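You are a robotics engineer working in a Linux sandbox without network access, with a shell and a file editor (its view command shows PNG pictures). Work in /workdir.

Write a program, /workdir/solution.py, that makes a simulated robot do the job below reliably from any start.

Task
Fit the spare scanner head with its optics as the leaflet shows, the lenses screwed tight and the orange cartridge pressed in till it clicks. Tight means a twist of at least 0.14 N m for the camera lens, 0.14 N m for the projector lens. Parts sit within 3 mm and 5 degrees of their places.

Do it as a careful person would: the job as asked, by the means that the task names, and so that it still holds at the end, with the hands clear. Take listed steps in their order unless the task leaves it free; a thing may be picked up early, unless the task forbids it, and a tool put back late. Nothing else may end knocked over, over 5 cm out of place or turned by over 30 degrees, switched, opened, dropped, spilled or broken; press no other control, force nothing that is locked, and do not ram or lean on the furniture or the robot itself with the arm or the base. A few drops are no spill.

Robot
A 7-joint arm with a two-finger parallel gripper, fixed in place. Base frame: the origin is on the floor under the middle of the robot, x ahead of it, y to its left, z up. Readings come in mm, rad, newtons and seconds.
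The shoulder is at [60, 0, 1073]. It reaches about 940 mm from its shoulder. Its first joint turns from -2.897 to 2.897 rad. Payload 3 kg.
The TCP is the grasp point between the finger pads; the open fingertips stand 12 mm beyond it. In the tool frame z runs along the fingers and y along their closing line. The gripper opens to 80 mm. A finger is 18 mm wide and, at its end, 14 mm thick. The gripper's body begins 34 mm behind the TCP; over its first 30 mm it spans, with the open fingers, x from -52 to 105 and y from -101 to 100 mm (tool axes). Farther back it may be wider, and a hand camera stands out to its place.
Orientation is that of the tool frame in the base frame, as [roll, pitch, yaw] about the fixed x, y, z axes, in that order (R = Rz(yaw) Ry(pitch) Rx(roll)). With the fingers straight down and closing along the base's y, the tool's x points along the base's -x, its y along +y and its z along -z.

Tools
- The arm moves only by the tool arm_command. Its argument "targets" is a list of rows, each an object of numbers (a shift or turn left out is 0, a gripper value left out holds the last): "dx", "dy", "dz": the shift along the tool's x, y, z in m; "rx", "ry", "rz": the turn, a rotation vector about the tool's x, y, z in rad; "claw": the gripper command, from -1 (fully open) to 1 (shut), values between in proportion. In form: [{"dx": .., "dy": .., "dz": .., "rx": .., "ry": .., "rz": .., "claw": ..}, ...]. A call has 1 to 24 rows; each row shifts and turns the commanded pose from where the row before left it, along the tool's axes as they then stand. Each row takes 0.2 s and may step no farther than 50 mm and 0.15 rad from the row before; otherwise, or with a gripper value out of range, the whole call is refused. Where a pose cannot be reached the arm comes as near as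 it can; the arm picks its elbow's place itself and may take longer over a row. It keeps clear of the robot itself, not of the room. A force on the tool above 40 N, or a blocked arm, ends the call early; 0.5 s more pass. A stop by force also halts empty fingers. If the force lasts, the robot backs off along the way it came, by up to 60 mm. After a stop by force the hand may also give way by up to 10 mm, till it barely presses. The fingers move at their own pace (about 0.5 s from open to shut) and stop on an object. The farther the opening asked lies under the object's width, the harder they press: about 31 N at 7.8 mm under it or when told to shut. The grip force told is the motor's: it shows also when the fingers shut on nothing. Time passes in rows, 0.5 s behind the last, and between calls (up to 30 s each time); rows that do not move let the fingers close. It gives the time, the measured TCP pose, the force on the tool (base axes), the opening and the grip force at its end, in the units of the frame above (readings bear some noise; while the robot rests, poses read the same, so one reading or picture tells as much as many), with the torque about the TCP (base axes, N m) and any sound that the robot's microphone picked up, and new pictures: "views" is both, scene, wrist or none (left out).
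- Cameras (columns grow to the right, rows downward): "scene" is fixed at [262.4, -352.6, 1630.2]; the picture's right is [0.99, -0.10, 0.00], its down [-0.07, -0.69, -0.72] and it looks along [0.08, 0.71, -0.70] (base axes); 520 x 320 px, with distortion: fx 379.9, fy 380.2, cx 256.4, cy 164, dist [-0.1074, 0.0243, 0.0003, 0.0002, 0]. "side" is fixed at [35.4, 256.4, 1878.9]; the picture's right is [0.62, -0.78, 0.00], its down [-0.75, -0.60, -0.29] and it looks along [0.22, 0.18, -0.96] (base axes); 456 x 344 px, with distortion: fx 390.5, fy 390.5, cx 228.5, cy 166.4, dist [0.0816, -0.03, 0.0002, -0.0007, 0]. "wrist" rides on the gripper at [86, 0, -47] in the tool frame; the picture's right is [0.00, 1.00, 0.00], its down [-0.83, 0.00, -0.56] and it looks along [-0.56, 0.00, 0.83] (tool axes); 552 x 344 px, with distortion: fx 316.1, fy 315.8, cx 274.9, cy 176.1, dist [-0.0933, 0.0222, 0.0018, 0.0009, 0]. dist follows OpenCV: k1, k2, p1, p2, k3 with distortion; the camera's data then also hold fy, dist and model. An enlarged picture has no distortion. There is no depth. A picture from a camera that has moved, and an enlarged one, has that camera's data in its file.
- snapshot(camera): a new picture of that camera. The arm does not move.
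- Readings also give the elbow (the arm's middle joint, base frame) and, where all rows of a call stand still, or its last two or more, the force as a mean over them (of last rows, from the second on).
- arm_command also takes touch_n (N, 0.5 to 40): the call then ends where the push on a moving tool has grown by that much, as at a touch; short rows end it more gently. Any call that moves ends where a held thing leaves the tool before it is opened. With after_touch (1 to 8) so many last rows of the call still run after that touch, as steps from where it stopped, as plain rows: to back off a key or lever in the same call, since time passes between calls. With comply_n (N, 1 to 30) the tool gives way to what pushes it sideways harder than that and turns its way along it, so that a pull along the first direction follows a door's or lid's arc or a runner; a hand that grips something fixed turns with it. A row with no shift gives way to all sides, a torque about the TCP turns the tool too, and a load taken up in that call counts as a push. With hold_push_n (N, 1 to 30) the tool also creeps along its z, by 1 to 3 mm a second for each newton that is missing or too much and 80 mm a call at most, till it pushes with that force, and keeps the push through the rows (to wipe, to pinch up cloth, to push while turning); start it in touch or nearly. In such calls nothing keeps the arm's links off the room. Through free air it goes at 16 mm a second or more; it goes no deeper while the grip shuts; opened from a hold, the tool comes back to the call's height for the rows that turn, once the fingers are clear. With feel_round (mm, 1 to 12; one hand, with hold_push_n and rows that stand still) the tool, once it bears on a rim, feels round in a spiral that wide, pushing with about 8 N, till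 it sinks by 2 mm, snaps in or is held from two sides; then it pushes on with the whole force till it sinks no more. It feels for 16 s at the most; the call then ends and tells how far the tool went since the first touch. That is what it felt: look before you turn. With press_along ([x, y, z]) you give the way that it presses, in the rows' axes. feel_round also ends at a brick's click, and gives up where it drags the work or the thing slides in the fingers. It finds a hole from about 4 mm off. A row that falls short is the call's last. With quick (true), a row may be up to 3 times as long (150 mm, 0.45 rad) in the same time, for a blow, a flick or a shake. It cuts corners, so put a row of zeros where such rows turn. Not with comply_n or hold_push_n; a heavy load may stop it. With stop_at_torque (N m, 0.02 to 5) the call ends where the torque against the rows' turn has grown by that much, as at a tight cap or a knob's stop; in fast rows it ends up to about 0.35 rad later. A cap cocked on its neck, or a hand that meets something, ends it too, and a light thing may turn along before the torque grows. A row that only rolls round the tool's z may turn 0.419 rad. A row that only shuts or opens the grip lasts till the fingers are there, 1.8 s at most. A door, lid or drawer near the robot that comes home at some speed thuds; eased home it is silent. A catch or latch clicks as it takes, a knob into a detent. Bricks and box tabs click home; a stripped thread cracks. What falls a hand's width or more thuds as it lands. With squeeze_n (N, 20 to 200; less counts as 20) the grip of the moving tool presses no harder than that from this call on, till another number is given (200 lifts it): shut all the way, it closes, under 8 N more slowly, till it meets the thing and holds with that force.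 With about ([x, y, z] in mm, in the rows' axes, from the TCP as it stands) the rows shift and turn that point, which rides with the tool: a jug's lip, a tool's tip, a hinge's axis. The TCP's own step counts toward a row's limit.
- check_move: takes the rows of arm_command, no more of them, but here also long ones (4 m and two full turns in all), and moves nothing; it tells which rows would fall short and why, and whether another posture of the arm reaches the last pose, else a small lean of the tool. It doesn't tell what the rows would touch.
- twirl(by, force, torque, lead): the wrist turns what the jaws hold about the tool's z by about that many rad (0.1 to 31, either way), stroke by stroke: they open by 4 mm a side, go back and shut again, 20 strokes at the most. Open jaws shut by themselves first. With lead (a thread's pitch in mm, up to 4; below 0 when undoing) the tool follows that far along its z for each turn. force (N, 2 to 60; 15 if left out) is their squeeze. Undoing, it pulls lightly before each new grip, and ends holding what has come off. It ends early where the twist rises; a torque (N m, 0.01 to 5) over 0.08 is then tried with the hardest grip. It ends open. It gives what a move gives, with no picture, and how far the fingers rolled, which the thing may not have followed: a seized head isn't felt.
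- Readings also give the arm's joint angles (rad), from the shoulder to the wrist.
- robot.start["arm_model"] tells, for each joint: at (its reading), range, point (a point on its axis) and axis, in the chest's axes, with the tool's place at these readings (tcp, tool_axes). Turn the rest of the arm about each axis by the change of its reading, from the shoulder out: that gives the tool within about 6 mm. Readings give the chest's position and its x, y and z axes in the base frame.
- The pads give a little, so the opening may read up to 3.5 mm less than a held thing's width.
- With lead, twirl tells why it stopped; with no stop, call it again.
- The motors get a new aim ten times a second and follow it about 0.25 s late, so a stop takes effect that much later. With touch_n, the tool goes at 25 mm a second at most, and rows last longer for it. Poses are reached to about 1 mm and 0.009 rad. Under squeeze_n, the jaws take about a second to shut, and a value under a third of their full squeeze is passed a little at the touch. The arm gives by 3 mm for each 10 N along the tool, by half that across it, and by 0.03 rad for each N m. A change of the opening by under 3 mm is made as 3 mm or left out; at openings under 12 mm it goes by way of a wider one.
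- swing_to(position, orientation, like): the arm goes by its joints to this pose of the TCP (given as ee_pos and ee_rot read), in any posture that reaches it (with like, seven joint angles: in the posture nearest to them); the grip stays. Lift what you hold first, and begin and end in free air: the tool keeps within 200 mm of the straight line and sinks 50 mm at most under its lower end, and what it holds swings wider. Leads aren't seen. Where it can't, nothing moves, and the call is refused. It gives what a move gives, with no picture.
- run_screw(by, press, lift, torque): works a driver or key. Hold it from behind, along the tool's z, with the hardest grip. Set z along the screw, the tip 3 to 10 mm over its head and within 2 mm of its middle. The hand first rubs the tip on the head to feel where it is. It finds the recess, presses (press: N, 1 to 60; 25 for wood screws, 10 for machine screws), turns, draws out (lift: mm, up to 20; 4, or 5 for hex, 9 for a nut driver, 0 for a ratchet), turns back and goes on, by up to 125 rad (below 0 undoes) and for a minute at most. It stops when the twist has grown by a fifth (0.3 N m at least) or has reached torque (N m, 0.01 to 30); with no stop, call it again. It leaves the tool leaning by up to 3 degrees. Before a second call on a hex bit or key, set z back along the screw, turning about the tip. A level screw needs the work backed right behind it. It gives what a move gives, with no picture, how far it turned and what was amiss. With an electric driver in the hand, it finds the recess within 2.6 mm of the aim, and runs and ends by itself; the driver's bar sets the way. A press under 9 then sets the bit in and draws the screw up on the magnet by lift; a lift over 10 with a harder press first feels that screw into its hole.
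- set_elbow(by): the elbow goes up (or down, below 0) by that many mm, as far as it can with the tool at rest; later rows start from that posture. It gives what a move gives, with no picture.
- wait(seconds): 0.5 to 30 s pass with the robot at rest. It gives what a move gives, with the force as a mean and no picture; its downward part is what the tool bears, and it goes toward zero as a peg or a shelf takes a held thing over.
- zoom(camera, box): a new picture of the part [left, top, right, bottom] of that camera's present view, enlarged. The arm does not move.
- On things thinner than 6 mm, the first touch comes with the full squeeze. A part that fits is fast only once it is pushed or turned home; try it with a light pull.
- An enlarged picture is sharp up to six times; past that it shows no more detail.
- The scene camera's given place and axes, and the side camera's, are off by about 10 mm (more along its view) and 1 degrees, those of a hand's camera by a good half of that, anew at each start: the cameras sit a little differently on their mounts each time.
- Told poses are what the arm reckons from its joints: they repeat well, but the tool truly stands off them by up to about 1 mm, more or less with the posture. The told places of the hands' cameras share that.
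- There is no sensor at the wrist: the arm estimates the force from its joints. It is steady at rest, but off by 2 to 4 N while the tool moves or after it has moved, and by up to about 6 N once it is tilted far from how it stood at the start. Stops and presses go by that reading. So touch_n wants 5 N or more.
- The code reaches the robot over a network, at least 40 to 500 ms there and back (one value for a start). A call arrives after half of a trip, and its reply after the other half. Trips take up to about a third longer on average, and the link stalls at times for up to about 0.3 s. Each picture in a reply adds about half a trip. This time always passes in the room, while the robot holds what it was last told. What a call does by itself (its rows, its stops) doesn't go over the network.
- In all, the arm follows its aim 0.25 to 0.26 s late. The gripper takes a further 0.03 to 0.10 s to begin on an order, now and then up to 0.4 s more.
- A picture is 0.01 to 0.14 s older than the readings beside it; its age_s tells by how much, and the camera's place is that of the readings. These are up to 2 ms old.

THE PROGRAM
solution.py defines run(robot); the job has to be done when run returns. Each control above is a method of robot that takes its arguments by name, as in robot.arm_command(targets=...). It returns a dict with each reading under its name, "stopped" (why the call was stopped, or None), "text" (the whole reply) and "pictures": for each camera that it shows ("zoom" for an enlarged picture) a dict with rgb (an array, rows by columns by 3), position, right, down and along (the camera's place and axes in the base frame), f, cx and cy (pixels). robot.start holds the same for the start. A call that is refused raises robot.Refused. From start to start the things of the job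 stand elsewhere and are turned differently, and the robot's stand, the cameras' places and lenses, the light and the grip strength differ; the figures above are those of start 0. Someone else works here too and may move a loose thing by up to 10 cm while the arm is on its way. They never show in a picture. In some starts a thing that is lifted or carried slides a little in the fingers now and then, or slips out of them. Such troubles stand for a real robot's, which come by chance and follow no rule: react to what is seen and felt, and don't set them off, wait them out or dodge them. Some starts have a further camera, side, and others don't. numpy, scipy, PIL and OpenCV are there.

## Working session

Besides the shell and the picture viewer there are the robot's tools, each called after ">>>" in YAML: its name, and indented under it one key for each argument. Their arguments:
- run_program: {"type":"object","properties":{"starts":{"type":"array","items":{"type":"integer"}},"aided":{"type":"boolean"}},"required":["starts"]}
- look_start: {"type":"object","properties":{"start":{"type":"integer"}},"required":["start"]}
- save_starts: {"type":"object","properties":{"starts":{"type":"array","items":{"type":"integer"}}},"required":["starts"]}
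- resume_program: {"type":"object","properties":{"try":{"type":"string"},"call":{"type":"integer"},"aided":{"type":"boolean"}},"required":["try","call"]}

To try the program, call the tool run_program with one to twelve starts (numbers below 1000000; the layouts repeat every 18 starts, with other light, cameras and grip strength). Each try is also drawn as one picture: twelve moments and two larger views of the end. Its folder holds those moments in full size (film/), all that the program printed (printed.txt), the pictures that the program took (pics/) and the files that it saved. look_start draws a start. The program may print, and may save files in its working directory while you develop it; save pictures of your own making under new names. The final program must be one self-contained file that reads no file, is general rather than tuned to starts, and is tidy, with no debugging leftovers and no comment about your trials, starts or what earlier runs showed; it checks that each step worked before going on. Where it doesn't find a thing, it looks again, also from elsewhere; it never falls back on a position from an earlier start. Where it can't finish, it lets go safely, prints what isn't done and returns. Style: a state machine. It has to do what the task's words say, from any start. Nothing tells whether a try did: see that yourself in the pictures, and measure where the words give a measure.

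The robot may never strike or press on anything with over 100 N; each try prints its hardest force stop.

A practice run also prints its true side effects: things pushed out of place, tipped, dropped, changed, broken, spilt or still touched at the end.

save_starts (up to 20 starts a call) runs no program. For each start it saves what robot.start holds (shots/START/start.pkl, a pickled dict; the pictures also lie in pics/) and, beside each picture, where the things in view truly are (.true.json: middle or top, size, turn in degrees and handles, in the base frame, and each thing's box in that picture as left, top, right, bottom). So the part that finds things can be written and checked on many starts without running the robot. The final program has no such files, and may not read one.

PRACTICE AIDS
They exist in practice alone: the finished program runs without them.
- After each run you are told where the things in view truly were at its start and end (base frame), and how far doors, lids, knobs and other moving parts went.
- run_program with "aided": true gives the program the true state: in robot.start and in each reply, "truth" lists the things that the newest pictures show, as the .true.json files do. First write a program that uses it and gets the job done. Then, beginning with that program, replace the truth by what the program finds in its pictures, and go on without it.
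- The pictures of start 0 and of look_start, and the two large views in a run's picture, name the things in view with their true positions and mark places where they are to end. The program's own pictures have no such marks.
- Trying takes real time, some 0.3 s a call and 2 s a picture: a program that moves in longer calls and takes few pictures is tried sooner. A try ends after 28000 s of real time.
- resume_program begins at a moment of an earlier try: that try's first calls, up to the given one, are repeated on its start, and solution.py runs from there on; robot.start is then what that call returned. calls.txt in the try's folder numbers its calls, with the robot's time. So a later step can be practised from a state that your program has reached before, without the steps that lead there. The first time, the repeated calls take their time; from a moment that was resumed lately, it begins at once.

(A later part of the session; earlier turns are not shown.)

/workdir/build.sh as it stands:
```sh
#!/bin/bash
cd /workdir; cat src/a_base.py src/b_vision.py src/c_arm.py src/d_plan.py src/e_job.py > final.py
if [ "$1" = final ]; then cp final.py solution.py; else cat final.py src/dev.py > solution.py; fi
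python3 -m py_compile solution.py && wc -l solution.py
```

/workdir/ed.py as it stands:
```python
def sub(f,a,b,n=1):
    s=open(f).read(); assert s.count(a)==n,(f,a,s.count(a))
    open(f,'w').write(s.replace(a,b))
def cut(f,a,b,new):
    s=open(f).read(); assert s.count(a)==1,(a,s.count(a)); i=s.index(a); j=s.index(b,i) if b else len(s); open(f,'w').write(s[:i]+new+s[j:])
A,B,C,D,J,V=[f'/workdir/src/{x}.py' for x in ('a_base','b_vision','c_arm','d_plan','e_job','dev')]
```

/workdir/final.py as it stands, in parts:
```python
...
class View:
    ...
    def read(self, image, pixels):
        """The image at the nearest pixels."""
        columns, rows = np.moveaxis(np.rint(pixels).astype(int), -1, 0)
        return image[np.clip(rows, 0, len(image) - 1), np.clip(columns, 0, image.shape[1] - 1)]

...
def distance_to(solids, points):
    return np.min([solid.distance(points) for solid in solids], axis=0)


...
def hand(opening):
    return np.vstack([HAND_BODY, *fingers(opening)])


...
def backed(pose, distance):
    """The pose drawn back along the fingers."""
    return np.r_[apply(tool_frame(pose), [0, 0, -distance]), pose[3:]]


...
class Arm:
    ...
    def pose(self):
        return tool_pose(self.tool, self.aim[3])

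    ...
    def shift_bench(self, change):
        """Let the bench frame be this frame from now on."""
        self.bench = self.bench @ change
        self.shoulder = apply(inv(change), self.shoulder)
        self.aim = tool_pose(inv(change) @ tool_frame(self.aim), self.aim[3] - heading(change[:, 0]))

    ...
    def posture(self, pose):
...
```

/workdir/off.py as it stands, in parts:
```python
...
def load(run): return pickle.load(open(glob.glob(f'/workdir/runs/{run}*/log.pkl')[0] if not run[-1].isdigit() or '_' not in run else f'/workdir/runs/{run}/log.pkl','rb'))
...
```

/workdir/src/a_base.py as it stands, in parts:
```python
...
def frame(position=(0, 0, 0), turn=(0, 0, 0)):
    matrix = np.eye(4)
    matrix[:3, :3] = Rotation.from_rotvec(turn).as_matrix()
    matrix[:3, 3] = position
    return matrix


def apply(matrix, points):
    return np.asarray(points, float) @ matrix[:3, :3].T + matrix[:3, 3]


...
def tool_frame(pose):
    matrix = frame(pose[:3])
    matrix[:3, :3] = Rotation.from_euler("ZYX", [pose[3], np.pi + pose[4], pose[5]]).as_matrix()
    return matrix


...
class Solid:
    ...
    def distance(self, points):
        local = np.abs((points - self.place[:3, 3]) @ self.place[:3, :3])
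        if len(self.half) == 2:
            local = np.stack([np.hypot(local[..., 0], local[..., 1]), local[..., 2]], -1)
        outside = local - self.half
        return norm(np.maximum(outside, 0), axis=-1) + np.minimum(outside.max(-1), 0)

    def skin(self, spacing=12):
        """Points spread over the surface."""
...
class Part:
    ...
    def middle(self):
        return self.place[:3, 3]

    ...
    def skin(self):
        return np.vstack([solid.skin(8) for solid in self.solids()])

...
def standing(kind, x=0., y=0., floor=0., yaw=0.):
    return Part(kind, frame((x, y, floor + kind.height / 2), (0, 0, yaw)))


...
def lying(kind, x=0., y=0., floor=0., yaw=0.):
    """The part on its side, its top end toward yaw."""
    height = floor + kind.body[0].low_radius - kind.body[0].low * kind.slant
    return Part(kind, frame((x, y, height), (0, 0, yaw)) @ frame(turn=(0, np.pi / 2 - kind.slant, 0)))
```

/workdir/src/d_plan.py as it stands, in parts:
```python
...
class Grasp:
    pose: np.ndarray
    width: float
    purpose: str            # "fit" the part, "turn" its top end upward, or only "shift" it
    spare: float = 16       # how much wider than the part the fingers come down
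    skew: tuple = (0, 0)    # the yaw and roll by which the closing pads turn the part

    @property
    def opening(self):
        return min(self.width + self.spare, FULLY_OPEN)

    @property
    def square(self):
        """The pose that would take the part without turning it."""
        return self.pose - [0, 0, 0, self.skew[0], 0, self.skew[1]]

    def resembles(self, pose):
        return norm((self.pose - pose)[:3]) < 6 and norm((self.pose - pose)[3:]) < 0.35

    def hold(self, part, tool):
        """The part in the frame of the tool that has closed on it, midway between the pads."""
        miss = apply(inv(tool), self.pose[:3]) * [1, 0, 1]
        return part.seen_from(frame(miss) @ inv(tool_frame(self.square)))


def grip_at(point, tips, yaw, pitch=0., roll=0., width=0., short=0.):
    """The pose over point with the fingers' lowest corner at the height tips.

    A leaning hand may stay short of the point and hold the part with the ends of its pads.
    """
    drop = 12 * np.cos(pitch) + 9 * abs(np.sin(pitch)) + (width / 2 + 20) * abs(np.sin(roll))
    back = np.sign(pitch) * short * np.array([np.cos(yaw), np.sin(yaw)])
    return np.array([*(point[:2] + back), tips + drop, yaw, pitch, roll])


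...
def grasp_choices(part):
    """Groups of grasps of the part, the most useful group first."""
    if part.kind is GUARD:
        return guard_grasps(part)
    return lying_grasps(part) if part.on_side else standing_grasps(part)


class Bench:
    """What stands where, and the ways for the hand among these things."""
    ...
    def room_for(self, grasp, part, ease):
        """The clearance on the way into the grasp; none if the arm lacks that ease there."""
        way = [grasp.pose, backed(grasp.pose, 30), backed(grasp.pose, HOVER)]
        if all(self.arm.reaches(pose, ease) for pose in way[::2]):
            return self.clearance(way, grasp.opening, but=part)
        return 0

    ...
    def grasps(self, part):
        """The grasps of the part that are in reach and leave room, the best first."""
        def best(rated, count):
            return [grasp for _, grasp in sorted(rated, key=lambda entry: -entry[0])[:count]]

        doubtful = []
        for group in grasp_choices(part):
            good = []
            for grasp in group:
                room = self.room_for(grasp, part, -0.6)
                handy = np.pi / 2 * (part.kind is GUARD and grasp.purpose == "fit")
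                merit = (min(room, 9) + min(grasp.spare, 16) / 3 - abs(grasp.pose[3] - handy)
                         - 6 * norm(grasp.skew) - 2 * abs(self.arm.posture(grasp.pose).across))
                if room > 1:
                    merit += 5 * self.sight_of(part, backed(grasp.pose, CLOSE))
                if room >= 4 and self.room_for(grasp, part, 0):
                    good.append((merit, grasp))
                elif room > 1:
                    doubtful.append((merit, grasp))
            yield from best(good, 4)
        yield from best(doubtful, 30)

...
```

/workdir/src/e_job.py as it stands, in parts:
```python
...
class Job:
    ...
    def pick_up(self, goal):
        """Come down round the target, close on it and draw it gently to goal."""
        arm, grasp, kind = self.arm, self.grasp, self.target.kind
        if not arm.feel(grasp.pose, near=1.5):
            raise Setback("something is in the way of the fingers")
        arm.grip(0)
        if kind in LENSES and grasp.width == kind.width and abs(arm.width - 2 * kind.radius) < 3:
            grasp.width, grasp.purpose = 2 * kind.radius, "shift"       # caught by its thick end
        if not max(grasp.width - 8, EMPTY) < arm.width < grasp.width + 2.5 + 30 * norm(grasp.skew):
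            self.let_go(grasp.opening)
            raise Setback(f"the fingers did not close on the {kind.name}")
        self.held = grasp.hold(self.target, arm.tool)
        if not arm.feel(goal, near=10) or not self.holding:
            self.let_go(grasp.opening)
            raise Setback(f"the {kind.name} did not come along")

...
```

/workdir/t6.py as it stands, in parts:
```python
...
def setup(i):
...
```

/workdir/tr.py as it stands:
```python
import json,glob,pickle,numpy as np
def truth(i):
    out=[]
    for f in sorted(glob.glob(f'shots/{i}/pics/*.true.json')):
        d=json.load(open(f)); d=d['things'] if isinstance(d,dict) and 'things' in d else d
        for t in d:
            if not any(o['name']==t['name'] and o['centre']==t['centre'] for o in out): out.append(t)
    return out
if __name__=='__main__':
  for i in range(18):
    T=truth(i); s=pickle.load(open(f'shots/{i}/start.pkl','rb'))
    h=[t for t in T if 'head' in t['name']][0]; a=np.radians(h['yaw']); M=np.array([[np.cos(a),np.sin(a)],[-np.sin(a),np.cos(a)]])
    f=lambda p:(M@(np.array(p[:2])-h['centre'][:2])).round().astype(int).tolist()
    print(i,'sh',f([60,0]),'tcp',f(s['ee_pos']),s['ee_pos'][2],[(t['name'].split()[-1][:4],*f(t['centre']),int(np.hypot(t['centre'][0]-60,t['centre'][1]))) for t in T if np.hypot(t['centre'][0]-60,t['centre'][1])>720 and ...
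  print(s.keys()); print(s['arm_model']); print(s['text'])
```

```bash
cd /workdir && cat t6.py | head -20; python3 - <<'E'
from off import *
from tr import truth
class FakeRobot:
    Refused=KeyError
    def __init__(s,st): s.start=st
    def check_move(s,targets): return {'text':'ok'}
for i,xy in ((15,None),(16,None)):
    st=pickle.load(open(f'shots/{i}/start.pkl','rb')); T=truth(i); h=[t for t in T if 'head' in t['name']]
    m,a=h[0]['centre'][:2],np.radians(h[0]['yaw']+90)
    arm=Arm(FakeRobot(st)); arm.shift_bench(frame((*m,740),(0,0,a))); b=Bench(arm)
    t=[t for t in T if 'cart' in t['name']][0]; c=apply(inv(arm.bench),t['centre']); y=np.radians(t['yaw'])-a
    part=lying(CARTRIDGE,c[0],c[1],yaw=y+np.pi); print(i,part.middle,part.axis,arm.shoulder)
    for gi,group in enumerate(grasp_choices(part)):
        for g in group:
            r=b.room_for(g,part,-0.6)
            if r>0.5: print(gi,g.pose,g.width,g.spare,g.skew,round(r,1),b.room_for(g,part,0)>0)
E
```

```text
src=open('/workdir/plan_test.py').read()
exec(src[:src.index('for i in map')])
def setup(i):
    st=pickle.load(open(f'shots/{i}/start.pkl','rb')); T=truth(i); h=[t for t in T if 'head' in t['name']]
    m,a=(h[0]['centre'][:2],np.radians(h[0]['yaw']+90)) if h else (HEAD[i],np.pi/4)
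    arm=Arm(FakeRobot(st)); arm.shift_bench(frame((*m,740),(0,0,a))); b=Bench(arm); parts=[]
    for t in T:
        if t['name'] in NAME:
            k=NAME[t['name']]; c=apply(inv(arm.bench),t['centre']); y=np.radians(t['yaw'])-a
            parts.append(lying(k,c[0],c[1],yaw=y+np.pi) if k is CARTRIDGE else standing(k,c[0],c[1],yaw=y-np.pi/2))
    return arm,b,parts
if __name__=='__main__':
  rng=np.random.default_rng(0)
  for i,xy in [((16,(103,-245)),(11,(134,262))),((17,(154,297)),(6,(124,-264)))][int(sys.argv[1])]:
    arm,b,parts=setup(i); part=min(parts,key=lambda p:norm(p.middle[:2]-xy)); k=part.kind; res=[]
    print(i,k.name,part.middle,part.axis,'shoulder',arm.shoulder)
    for _ in range(25000):
        yaw=rng.uniform(-2.9,4); p=rng.uniform(-.45,1.05); r=rng.choice([0,rng.uniform(-.3,.3)]); short=rng.choice([0,4,8]); sp=rng.choice([8,16]); info=''
        back=np.array([np.cos(yaw),np.sin(yaw),0])*np.sign(p)*short
        if k is CARTRIDGE:
15 [ 115.   -307.     11.52] [-0.12  0.99  0.08] [-490.   135.1  333. ]
3 [ 113.3  -293.15   25.4    -1.95    0.6    -0.25] 24 26.0 (np.float64(-0.5), -0.25) 4.9 True
3 [ 113.3  -293.15   25.23   -1.95    0.8    -0.25] 24 26.0 (np.float64(-0.5), -0.25) 13.9 True
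3 [ 113.3  -293.15   24.85   -1.95    0.92   -0.25] 24 26.0 (np.float64(-0.5), -0.25) 16.3 True
3 [ 115.   -307.     25.4    -1.95    0.6    -0.25] 24 26.0 (np.float64(-0.5), -0.25) 8.1 True
3 [ 115.   -307.     25.23   -1.95    0.8    -0.25] 24 26.0 (np.float64(-0.5), -0.25) 12.3 True
3 [ 115.   -307.     24.85   -1.95    0.92   -0.25] 24 26.0 (np.float64(-0.5), -0.25) 14.6 True
3 [ 116.7  -320.85   25.4    -1.95    0.6    -0.25] 24 26.0 (np.float64(-0.5), -0.25) 6.4 True
3 [ 116.7  -320.85   25.23   -1.95    0.8    -0.25] 24 26.0 (np.float64(-0.5), -0.25) 10.6 True
3 [ 116.7  -320.85   24.85   -1.95    0.92   -0.25] 24 26.0 (np.float64(-0.5), -0.25) 12.9 True
3 [ 116.7  -320.85   24.97    1.19   -0.4     0.25] 24 26.0 (np.float64(-0.5), 0.25) 2.0 True
3 [ 107.06 -307.97   27.13   -3.02    0.6     0.25] 38 16.0 (np.float64(0.0), 0.25) 8.5 True
3 [ 107.55 -309.91   17.49   -2.77    0.6     0.  ] 38 20.5 (np.float64(0.25), 0) 9.5 True
3 [ 107.55 -309.91   27.13   -2.77    0.6    -0.25] 38 20.5 (np.float64(0.25), -0.25) 0.7 False
3 [ 107.55 -309.91   27.13   -2.77    0.6     0.25] 38 20.5 (np.float64(0.25), 0.25) 12.9 True
3 [ 108.5  -311.66   17.49   -2.52    0.6     0.  ] 38 25.0 (np.float64(0.5), 0) 9.5 True
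3 [ 108.5  -311.66   27.13   -2.52    0.6    -0.25] 38 25.0 (np.float64(0.5), -0.25) 11.5 True
3 [ 108.5  -311.66   27.13   -2.52    0.6     0.25] 38 25.0 (np.float64(0.5), 0.25) 11.5 True
3 [ 107.06 -307.97   26.97   -3.02    0.8     0.25] 38 16.0 (np.float64(0.0), 0.25) 14.6 True
3 [ 107.55 -309.91   17.32   -2.77    0.8     0.  ] 38 20.5 (np.float64(0.25), 0) 9.5 True
3 [ 107.55 -309.91   26.97   -2.77    0.8     0.25] 38 20.5 (np.float64(0.25), 0.25) 16.9 True
3 [ 108.5  -311.66   17.32   -2.52    0.8     0.  ] 38 25.0 (np.float64(0.5), 0) 9.5 True
3 [ 108.5  -311.66   26.97   -2.52    0.8    -0.25] 38 25.0 (np.float64(0.5), -0.25) 15.7 True
3 [ 108.5  -311.66   26.97   -2.52    0.8     0.25] 38 25.0 (np.float64(0.5), 0.25) 15.7 True
3 [ 107.06 -307.97   26.58   -3.02    0.92    0.25] 38 16.0 (np.float64(0.0), 0.25) 18.6 True
3 [ 107.55 -309.91   16.93   -2.77    0.92    0.  ] 38 20.5 (np.float64(0.25), 0) 1.4 True
3 [ 107.55 -309.91   26.58   -2.77    0.92    0.25] 38 20.5 (np.float64(0.25), 0.25) 19.7 True
3 [ 108.5  -311.66   16.93   -2.52    0.92    0.  ] 38 25.0 (np.float64(0.5), 0) 1.4 True
3 [ 108.5  -311.66   26.58   -2.52    0.92   -0.25] 38 25.0 (np.float64(0.5), -0.25) 18.7 False
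3 [ 108.5  -311.66   26.58   -2.52    0.92    0.25] 38 25.0 (np.float64(0.5), 0.25) 18.7 True
3 [ 107.06 -307.97   26.71    0.12   -0.4    -0.25] 38 16.0 (np.float64(0.0), -0.25) 5.0 True
3 [ 107.55 -309.91   26.71    0.37   -0.4    -0.25] 38 20.5 (np.float64(0.25), -0.25) 9.9 True
3 [ 108.5  -311.66   26.71    0.62   -0.4    -0.25] 38 25.0 (np.float64(0.5), -0.25) 8.4 True
16 [ 102.53 -245.37   11.52] [ 0.99 -0.1   0.08] [-507.84   77.64  333.1 ]
3 [  97.98 -251.95   26.58   -2.18    0.92    0.25] 38 25.0 (np.float64(-0.5), 0.25) 7.6 True
3 [  99.75 -252.87   16.93   -1.93    0.92    0.  ] 38 20.5 (np.float64(-0.25), 0) 0.6 True
3 [ 101.69 -253.32   26.58   -1.68    0.92   -0.25] 38 16.0 (np.float64(0.0), -0.25) 4.2 True
```

```bash
cd /workdir && python3 - <<'E'
from ed import *
sub(D,"drop = 12 * np.cos(pitch) + 9 * abs(np.sin(pitch)) + (width / 2 + 20) * abs(np.sin(roll))","drop = (12 + (width / 2 + 20) * abs(np.sin(roll))) * np.cos(pitch) + 9 * abs(np.sin(pitch))")
sub(D,"""    def resembles(self, pose):""","""    @property
    def misfit(self):
        \"\"\"How far the closing line is off square, roughly as an angle.\"\"\"
        return norm(tool_frame(self.pose)[:3, 1] - tool_frame(self.square)[:3, 1])

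    def resembles(self, pose):""")
sub(D,"""                merit = (min(room, 9) + min(grasp.spare, 16) / 3 - abs(grasp.pose[3] - handy)
                         - 6 * norm(grasp.skew) - 2 * abs(self.arm.posture(grasp.pose).across))
""","""                merit = (min(room, 9) + min(grasp.spare, 16) / 3 - abs(grasp.pose[3] - handy)
                         - 6 * grasp.misfit - 0.5 * grasp.pose[2]
                         - 2 * abs(self.arm.posture(grasp.pose).across))
""")
sub(J,"grasp.width + 2.5 + 30 * norm(grasp.skew)","grasp.width + 2.5 + 30 * grasp.misfit")
E
for k in 15 16 3 14 6 5 11 7; do echo $k; done | xargs -P 2 -I{} sh -c 'python3 plan_test.py {} | tr "\n" " " | sed "s/    /\n/g"; echo'
```

```text
15
19
s
proj[139. 311.] shift [-0.48 -0.38  0.  ] w38+16 room 6  -> [  0. 360.] 0.3
cart[ 115. -307.] shift [-2.77  0.6   0.  ] w38+20 room 10  -> [   0. -280.] -1.3
cart[  -4. -273.] turn [ 0.29 -0.38  0.  ] w24+16 room 10  -> [ -90. -240.] -1.0 
16
19
s
hood[ 129. -390.] shift [ 0.56 -0.2   0.  ] w53+16 room 7  -> [   0. -400.] 0.6
cart[ 103. -245.] shift [-2.18  0.92  0.25] w38+25 room 7  -> [ -60. -400.] 0.6
cart[ -68. -401.] turn [-0.93 -0.38  0.  ] w24+16 room 10  -> [-120. -320.] -1.0 
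3
19
s
filt[128. 272.] shift [2.4 0.7 0. ] w25+16 room 9  -> [  0. 320.] 1.0
cart[  97. -285.] shift [0.94 0.   0.15] w38+25 room 7  -> [   0. -360.] 1.0
cart[   0. -360.] turn [-0.61 -0.38  0.  ] w24+16 room 10  -> [ -60. -320.] -0.6 
14
21
s
filt[ 60. 245.] shift [1.52 0.4  0.  ] w25+16 room 6  -> [  0. 280.] 1.3
filt[148. 380.] NONE
hood[  86. -317.] shift [ 0.24 -0.38  0.  ] w53+16 room 13  -> [   0. -320.] 0.3
cart[-84. -36.] shift [-0.52 -0.3  -0.15] w38+16 room 9  -> [-150. -120.] 2.6
cart[-150. -120.] turn [ 0.99 -0.38  0.  ] w24+16 room 10  -> [-150. -200.] -1.0 
5
15
s
hood[ 115. -265.] shift [ 1.28 -0.38  0.12] w6+16 room 7  -> [   0. -280.] 0.6
cart[-146. -207.] turn [ 2.18 -0.38  0.  ] w24+16 room 9  -> [-150. -200.] -1.0 
6
19
s
proj[ 91. 304.] shift [-0.32 -0.38  0.  ] w38+16 room 14  -> [  0. 320.] -0.3
hood[ 124. -264.] shift [ 1.36 -0.38  0.53] w6+16 room 1  -> [ -30. -280.] 0.3
cart[  30. -262.] turn [ 0.68 -0.38  0.  ] w24+16 room 10  -> [-150. -200.] -1.3 
11
20
s
filt[ 13. 448.] shift [ 0.  -0.2  0. ] w25+16 room 17  -> [  0. 400.] 0.0
came[134. 262.] shift [2.32 1.   0.  ] w38+8 room 5  -> [-90. 200.] 1.0
hood[ 117. -301.] shift [ 0.8  -0.38  0.  ] w53+16 room 5  -> [   0. -240.] 0.6
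cart[  27. -339.] turn [-1.34 -0.38  0.  ] w24+16 room 10  -> [ -90. -280.] -0.6 
7
25
s
filt[ 82. 264.] shift [-0.64 -0.2   0.  ] w25+16 room 6  -> [  0. 360.] -0.6
cart[-172.   22.] shift [-0.  0.  0.] w38+16 room 9  -> [-150. -200.] 2.9
cart[-150. -200.] turn [ 1.31 -0.38  0.  ] w24+16 room 9  -> [-150. -240.] 0.0 
```

```bash
cd /workdir && cat > t7.py <<'E'
exec(open('/workdir/t6.py').read().split("if __name__")[0])
allp=[]
for i in range(18):
    arm,b,parts=setup(i); allp+=[(p.kind.name[:4],*p.middle[:2].round().astype(int).tolist()) for p in parts]
    if len(sys.argv)==1: print(i,arm.shoulder.round())
if len(sys.argv)==1:
    for k in ('filt','came','proj','hood','cart'):
        P=np.array([p[1:] for p in allp if p[0]==k]); print(k,P.min(0),P.max(0),sorted(map(tuple,P[P[:,0]>80].tolist())))
else:
    arm,b,parts=setup(int(sys.argv[1])); print('layout',sys.argv[1],arm.shoulder.round())
    for kind,sg in ((FILTER,1),(CAMERA,1),(HOOD,-1),(CARTRIDGE,-1)):
        print(kind.name,'  y=',*[f'{y:4d}' for y in range(240,481,20)])
        for x in range(160,59,-20):
            row=[]
            for y in range(240,481,20):
                n=0;tot=0
                for part in ([standing(kind,x,sg*y)] if kind is not CARTRIDGE else [lying(kind,x,sg*y,yaw=a) for a in (0,0.8,1.6,2.4)]):
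                    if distance_to(FURNITURE,part.skin()).min()<5: continue
                    tot+=1; n+= any(b.room_for(g,part,-0.6)>1 for group in grasp_choices(part) for g in group)
                row.append('   -' if not tot else '   .' if n==tot else f' {tot-n}/{tot}')
            print(f'{"":{len(kind.name)}}{x:5d}',*row,flush=True)
E
python3 t7.py; (python3 t7.py 6 > /tmp/m6.txt &  python3 t7.py 15 > /tmp/m15.txt; wait); cat /tmp/m6.txt /tmp/m15.txt
```

```text
0 [-508.  -58.  333.]
1 [-540.   35.  333.]
2 [-658.   -7.  333.]
3 [-490.   35.  333.]
4 [-508. -108.  333.]
5 [-658.   42.  333.]
6 [-707.   42.  333.]
7 [-558.  -57.  333.]
8 [-657.   -7.  333.]
9 [-632.  -32.  333.]
10 [-658.   42.  333.]
11 [-607.  -57.  333.]
12 [-607.   -8.  333.]
13 [-608.   42.  333.]
14 [-657.   42.  333.]
15 [-490.  135.  333.]
16 [-508.   78.  333.]
17 [-540.  -65.  333.]
filt [-186  -11] [154 478] [(82, 264), (82, 478), (104, 320), (108, 424), (128, 272), (148, 380), (154, 297)]
came [-161  106] [134 481] [(81, 325), (88, 306), (103, 314), (111, 396), (134, 262)]
proj [-176  197] [139 456] [(91, 304), (105, 339), (139, 311)]
hood [-158 -410] [ 129 -159] [(86, -317), (87, -342), (99, -379), (110, -282), (115, -265), (117, -301), (119, -371), (124, -264), (126, -287), (127, -276), (129, -390)]
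cart [-180 -375] [115  22] [(97, -285), (103, -245), (115, -307)]
layout 6 [-707.   42.  333.]
filter   y=  240  260  280  300  320  340  360  380  400  420  440  460  480
        160    -  1/1  1/1  1/1  1/1  1/1  1/1  1/1  1/1  1/1  1/1  1/1  1/1
        140    -  1/1  1/1  1/1  1/1  1/1  1/1  1/1  1/1  1/1  1/1  1/1  1/1
        120    -    .    .    .    .    .    .  1/1  1/1  1/1  1/1  1/1  1/1
        100    -    .    .    .    .    .    .    .    .  1/1  1/1  1/1  1/1
         80    .    .    .    .    .    .    .    .    .    .    .  1/1  1/1
         60    .    .    .    .    .    .    .    .    .    .    .    .    .
camera lens   y=  240  260  280  300  320  340  360  380  400  420  440  460  480
             160    -  1/1  1/1  1/1  1/1  1/1  1/1  1/1  1/1  1/1  1/1  1/1  1/1
             140    -  1/1  1/1  1/1    .  1/1  1/1  1/1  1/1  1/1  1/1  1/1  1/1
             120    -    .    .    .    .    .    .    .  1/1  1/1  1/1  1/1  1/1
             100    -    .    .    .    .    .    .    .    .    .  1/1  1/1  1/1
              80    -    .    .    .    .    .    .    .    .    .    .    .  1/1
              60    .    .    .    .    .    .    .    .    .    .    .    .    .
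hood   y=  240  260  280  300  320  340  360  380  400  420  440  460  480
      160    -  1/1  1/1  1/1  1/1  1/1  1/1  1/1  1/1  1/1  1/1  1/1  1/1
      140    -  1/1  1/1  1/1  1/1  1/1  1/1  1/1  1/1  1/1  1/1  1/1  1/1
      120    -    .    .    .    .  1/1  1/1  1/1  1/1  1/1  1/1  1/1  1/1
      100    -    .    .    .    .    .    .  1/1  1/1  1/1  1/1  1/1  1/1
       80    -    .    .    .    .    .    .    .    .  1/1  1/1  1/1  1/1
       60    -    .    .    .    .    .    .    .    .    .    .  1/1  1/1
cartridge   y=  240  260  280  300  320  340  360  380  400  420  440  460  480
           160  1/1  4/4  4/4  4/4  4/4  4/4  4/4  4/4  4/4  4/4  4/4  4/4  4/4
           140  1/1  4/4  4/4  4/4  4/4  4/4  4/4  4/4  4/4  4/4  4/4  4/4  4/4
           120  1/1  3/4  3/4  4/4  4/4  4/4  4/4  4/4  4/4  4/4  4/4  4/4  4/4
           100  1/1  2/4    .    .    .  4/4  4/4  4/4  4/4  4/4  4/4  4/4  4/4
            80    .    .    .    .    .    .    .  2/4  4/4  4/4  4/4  4/4  4/4
            60    .    .    .    .    .    .    .    .    .  4/4  4/4  4/4  4/4
layout 15 [-490.  135.  333.]
filter   y=  240  260  280  300  320  340  360  380  400  420  440  460  480
        160    -  1/1  1/1  1/1  1/1    .    .    .    .    .    .    .    .
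        140    -    .    .    .    .    .    .    .    .    .    .    .    .
        120    -    .    .    .    .    .    .    .    .    .    .    .    .
        100    -    .    .    .    .    .    .    .    .    .    .    .    .
         80    .    .    .    .    .    .    .    .    .    .    .    .    .
         60    .    .    .    .    .    .    .    .    .    .    .    .    .
camera lens   y=  240  260  280  300  320  340  360  380  400  420  440  460  480
             160    -  1/1  1/1  1/1    .    .    .    .    .    .    .    .    .
             140    -    .    .    .    .    .    .    .    .    .    .    .    .
             120    -    .    .    .    .    .    .    .    .    .    .    .    .
             100    -    .    .    .    .    .    .    .    .    .    .    .    .
              80    -    .    .    .    .    .    .    .    .    .    .    .    .
              60    .    .    .    .    .    .    .    .    .    .    .    .    .
hood   y=  240  260  280  300  320  340  360  380  400  420  440  460  480
      160    -    .    .    .    .    .    .    .    .    .    .    .    .
      140    -    .    .    .    .    .    .    .    .    .    .    .    .
      120    -    .    .    .    .    .    .    .    .    .    .    .    .
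      100    -    .    .    .    .    .    .    .    .    .    .    .    .
       80    -    .    .    .    .    .    .    .    .    .    .    .    .
       60    -    .    .    .    .    .    .    .    .    .    .    .    .
cartridge   y=  240  260  280  300  320  340  360  380  400  420  440  460  480
           160  1/1  4/4  3/4    .    .    .    .    .    .    .    .    .  4/4
           140  1/1  1/4    .    .    .    .    .    .    .    .    .    .    .
           120  1/1    .    .    .    .    .    .    .    .    .    .    .    .
           100    .    .    .    .    .    .    .    .    .    .    .    .    .
            80    .    .    .    .    .    .    .    .    .    .    .    .    .
            60    .    .    .    .    .    .    .    .    .    .    .    .    .
```

```bash
cd /workdir && cat > t8.py <<'E'
exec(open('/workdir/t6.py').read().split("if __name__")[0])
i=int(sys.argv[1]); xy=np.array(list(map(float,sys.argv[2:4])))
arm,b,parts=setup(i); part=min(parts,key=lambda p:norm(p.middle[:2]-xy)); print(part.kind.name,part.middle)
out=[]
for gi,group in enumerate(grasp_choices(part)):
    for g in group:
        r=b.room_for(g,part,-0.6)
        if r>-1 and r!=0:
            lim=[]
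            for k,s in enumerate(FURNITURE):
                for dd in (0,30,HOVER):
                    pts=apply(tool_frame(backed(g.pose,dd)),hand(g.opening)); d=s.distance(pts); lim.append((round(d.min(),1),k,dd,hand(g.opening)[d.argmin()].round().tolist()))
            out.append((r,gi,g.pose.round(2).tolist(),g.spare,b.room_for(g,part,0)>0,min(lim)))
for o in sorted(out,reverse=True)[:12]: print(round(o[0],1),*o[1:])
E
python3 t8.py 6 124 -264; python3 t8.py 11 134 262;  python3 t8.py 16 103 -245; python3 t8.py 10 110 -282; python3 t8.py 17 154 297; grep -h "target hood" runs/028_start114/trace.txt
```

```text
hood [ 123.74 -263.75   14.  ]
6.6 7 [99.79, -270.92, 30.03, -1.28, -0.12, -0.53] 16 True (np.float64(6.6), 6, 0, [58.0, 12.0, -40.0])
5.0 7 [99.3, -268.98, 30.03, -1.36, -0.12, -0.53] 16 True (np.float64(5.0), 6, 0, [72.0, 16.0, -51.0])
4.6 7 [98.75, -264.48, 30.03, 1.6, -0.12, 0.53] 16 True (np.float64(4.6), 6, 0, [-52.0, 0.0, -40.0])
2.4 7 [99.3, -258.52, 30.87, 1.36, -0.38, 0.53] 16 True (np.float64(2.4), 6, 0, [-52.0, 12.0, -40.0])
1.9 7 [98.96, -260.49, 30.65, 1.44, -0.25, 0.53] 16 True (np.float64(1.9), 6, 0, [-52.0, 12.0, -40.0])
1.6 7 [98.89, -266.48, 29.11, 1.68, 0.0, 0.53] 16 True (np.float64(1.6), 5, 0, [-52.0, -12.0, -40.0])
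1.0 7 [98.78, -262.48, 30.03, 1.52, -0.12, 0.53] 16 True (np.float64(1.0), 6, 0, [-52.0, 0.0, -40.0])
1.0 6 [99.3, -268.98, 28.63, -1.36, -0.12, -0.45] 16 True (np.float64(1.0), 6, 0, [72.0, 16.0, -51.0])
-0.3 7 [98.96, -267.01, 30.03, -1.44, -0.12, -0.53] 16 False (np.float64(-0.3), 6, 0, [72.0, 16.0, -51.0])
-0.3 7 [98.75, -264.48, 29.11, 1.6, 0.0, 0.53] 16 False (np.float64(-0.3), 5, 0, [-52.0, -12.0, -40.0])
camera lens [133.64 262.34  25.  ]
7.6 5 [129.56, 266.73, 46.56, 2.32, 1.0, 0.0] 8 True (np.float64(7.6), 5, 0, [9.0, 37.0, 12.0])
7.1 5 [129.56, 266.73, 46.93, 2.32, 0.92, 0.0] 8 True (np.float64(7.1), 7, 0, [19.0, -101.0, -34.0])
6.2 5 [129.22, 266.39, 47.48, 2.4, 0.7, 0.0] 8 True (np.float64(6.2), 5, 0, [9.0, 37.0, 12.0])
6.0 5 [129.22, 266.39, 47.27, 2.4, 0.82, 0.0] 8 True (np.float64(6.0), 5, 0, [9.0, 37.0, 12.0])
6.0 5 [129.22, 266.39, 46.56, 2.4, 1.0, 0.0] 8 True (np.float64(6.0), 5, 0, [9.0, 37.0, 12.0])
6.0 5 [129.22, 266.39, 46.93, 2.4, 0.92, 0.0] 8 True (np.float64(6.0), 5, 0, [9.0, 37.0, 12.0])
5.4 4 [131.6, 264.53, 46.56, 2.32, 1.0, 0.0] 8 True (np.float64(5.4), 5, 0, [9.0, 37.0, 12.0])
5.0 4 [131.6, 264.53, 46.93, 2.32, 0.92, 0.0] 8 True (np.float64(5.0), 7, 0, [19.0, -101.0, -34.0])
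4.9 5 [129.56, 266.73, 46.56, 2.32, 1.0, 0.0] 16 True (np.float64(4.9), 5, 0, [9.0, 41.0, 12.0])
4.8 5 [129.56, 266.73, 46.93, 2.32, 0.92, 0.0] 16 True (np.float64(4.8), 5, 0, [9.0, 41.0, 12.0])
4.7 5 [128.91, 266.02, 47.27, 2.48, 0.82, 0.0] 8 True (np.float64(4.7), 5, 0, [9.0, 37.0, 12.0])
4.6 5 [128.91, 266.02, 46.56, 2.48, 1.0, 0.0] 8 True (np.float64(4.6), 5, 0, [9.0, 37.0, 12.0])
cartridge [ 102.53 -245.37   11.52]
7.3 3 [97.98, -251.95, 22.78, -2.18, 0.92, 0.25] 25.0 True (np.float64(7.6), 6, 0, [108.0, -16.0, -37.0])
4.2 3 [101.69, -253.32, 22.78, -1.68, 0.92, -0.25] 16.0 True (np.float64(4.2), 6, 0, [108.0, 5.0, -37.0])
0.6 3 [99.75, -252.87, 16.93, -1.93, 0.92, 0.0] 20.5 True (np.float64(0.6), 6, 0, [108.0, -16.0, -37.0])
0.2 3 [97.98, -251.95, 16.93, -2.18, 0.92, 0.0] 25.0 True (np.float64(0.2), 6, 0, [108.0, -16.0, -37.0])
-0.7 3 [99.75, -252.87, 22.78, -1.93, 0.92, -0.25] 20.5 False (np.float64(-0.7), 6, 0, [108.0, -5.0, -37.0])
hood [ 109.6  -282.14   14.  ]
20.4 5 [84.63, -280.87, 26.97, 1.52, -0.38, 0.3] 16 True (np.float64(28.0), 5, 0, [-52.0, 0.0, -40.0])
20.4 5 [85.15, -276.9, 26.97, 1.36, -0.38, 0.3] 16 True (np.float64(22.0), 5, 0, [-52.0, 0.0, -40.0])
20.4 5 [84.82, -278.88, 26.97, 1.44, -0.38, 0.3] 16 True (np.float64(24.8), 5, 0, [-52.0, 0.0, -40.0])
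20.4 7 [89.12, -296.47, 30.03, -0.96, -0.12, -0.53] 16 True (np.float64(21.8), 6, 0, [19.0, 101.0, -34.0])
20.4 7 [88.04, -294.79, 30.03, -1.04, -0.12, -0.53] 16 True (np.float64(24.1), 6, 0, [19.0, 101.0, -47.0])
20.4 7 [87.77, -294.32, 30.03, 2.08, -0.12, 0.53] 16 True (np.float64(37.3), 7, 0, [19.0, -101.0, -34.0])
20.4 7 [85.5, -288.78, 30.03, 1.84, -0.12, 0.53] 16 True (np.float64(32.4), 5, 0, [-52.0, -12.0, -40.0])
20.4 7 [87.1, -293.03, 30.03, -1.12, -0.12, -0.53] 16 True (np.float64(26.2), 6, 0, [19.0, 101.0, -47.0])
20.4 7 [86.87, -292.54, 30.03, 2.0, -0.12, 0.53] 16 True (np.float64(37.7), 7, 0, [19.0, -101.0, -34.0])
20.4 7 [86.11, -290.69, 30.03, 1.92, -0.12, 0.53] 16 True (np.float64(36.9), 5, 0, [-52.0, -12.0, -40.0])
20.4 7 [85.05, -286.84, 30.03, 1.76, -0.12, 0.53] 16 True (np.float64(27.8), 5, 0, [-52.0, -12.0, -40.0])
20.4 7 [88.82, -296.03, 30.03, 2.16, -0.12, 0.53] 16 True (np.float64(37.2), 7, 0, [19.0, -101.0, -34.0])
filter [154. 297.   9.]
6.7 6 [147.32, 301.39, 19.43, 2.56, 0.92, 0.0] 16 True (np.float64(6.7), 5, 0, [19.0, 101.0, -34.0])
6.7 6 [147.32, 301.39, 19.43, 2.56, 0.92, 0.0] 8 True (np.float64(6.7), 5, 0, [19.0, 101.0, -34.0])
4.7 5 [148.99, 300.3, 19.43, 2.56, 0.92, 0.0] 16 True (np.float64(4.7), 5, 0, [19.0, 101.0, -34.0])
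4.7 5 [148.99, 300.3, 19.43, 2.56, 0.92, 0.0] 8 True (np.float64(4.7), 5, 0, [19.0, 101.0, -34.0])
3.2 6 [147.32, 301.39, 19.77, 2.56, 0.82, 0.0] 16 True (np.float64(3.2), 5, 0, [19.0, 101.0, -34.0])
3.2 6 [147.32, 301.39, 19.77, 2.56, 0.82, 0.0] 8 True (np.float64(3.2), 5, 0, [19.0, 101.0, -34.0])
2.5 6 [147.69, 301.91, 19.43, 2.48, 0.92, 0.0] 16 True (np.float64(2.5), 7, 0, [19.0, -101.0, -34.0])
2.5 6 [147.69, 301.91, 19.43, 2.48, 0.92, 0.0] 8 True (np.float64(2.5), 7, 0, [19.0, -101.0, -34.0])
2.0 4 [151.49, 298.65, 19.43, 2.56, 0.92, 0.0] 16 True (np.float64(2.0), 5, 0, [19.0, 101.0, -34.0])
2.0 4 [151.49, 298.65, 19.43, 2.56, 0.92, 0.0] 8 True (np.float64(2.0), 5, 0, [19.0, 101.0, -34.0])
1.4 5 [148.99, 300.3, 19.77, 2.56, 0.82, 0.0] 16 True (np.float64(1.4), 5, 0, [19.0, 101.0, -34.0])
1.4 5 [148.99, 300.3, 19.77, 2.56, 0.82, 0.0] 8 True (np.float64(1.4), 5, 0, [19.0, 101.0, -34.0])
   target hood [-143.1  -225.22   14.  ] [0. 0. 1.] fit [-143.1  -225.22   26.      0.      0.      0.  ] 53 16
   target hood [ -46.87 -347.19   14.  ] [0. 0. 1.] fit [ -46.87 -347.19   26.      0.      0.      0.  ] 53 16
   target hood [ 123.56 -263.09   14.  ] [0. 0. 1.] shift [  99.11 -257.86   31.59    1.36   -0.38    0.53] 6 16
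   target hood [ -20.19 -303.73   14.  ] [0. 0. 1.] fit [ -20.19 -303.73   26.      0.      0.      0.  ] 53 16
```

```bash
cd /workdir && ./build.sh
```

```text
1551 solution.py
```

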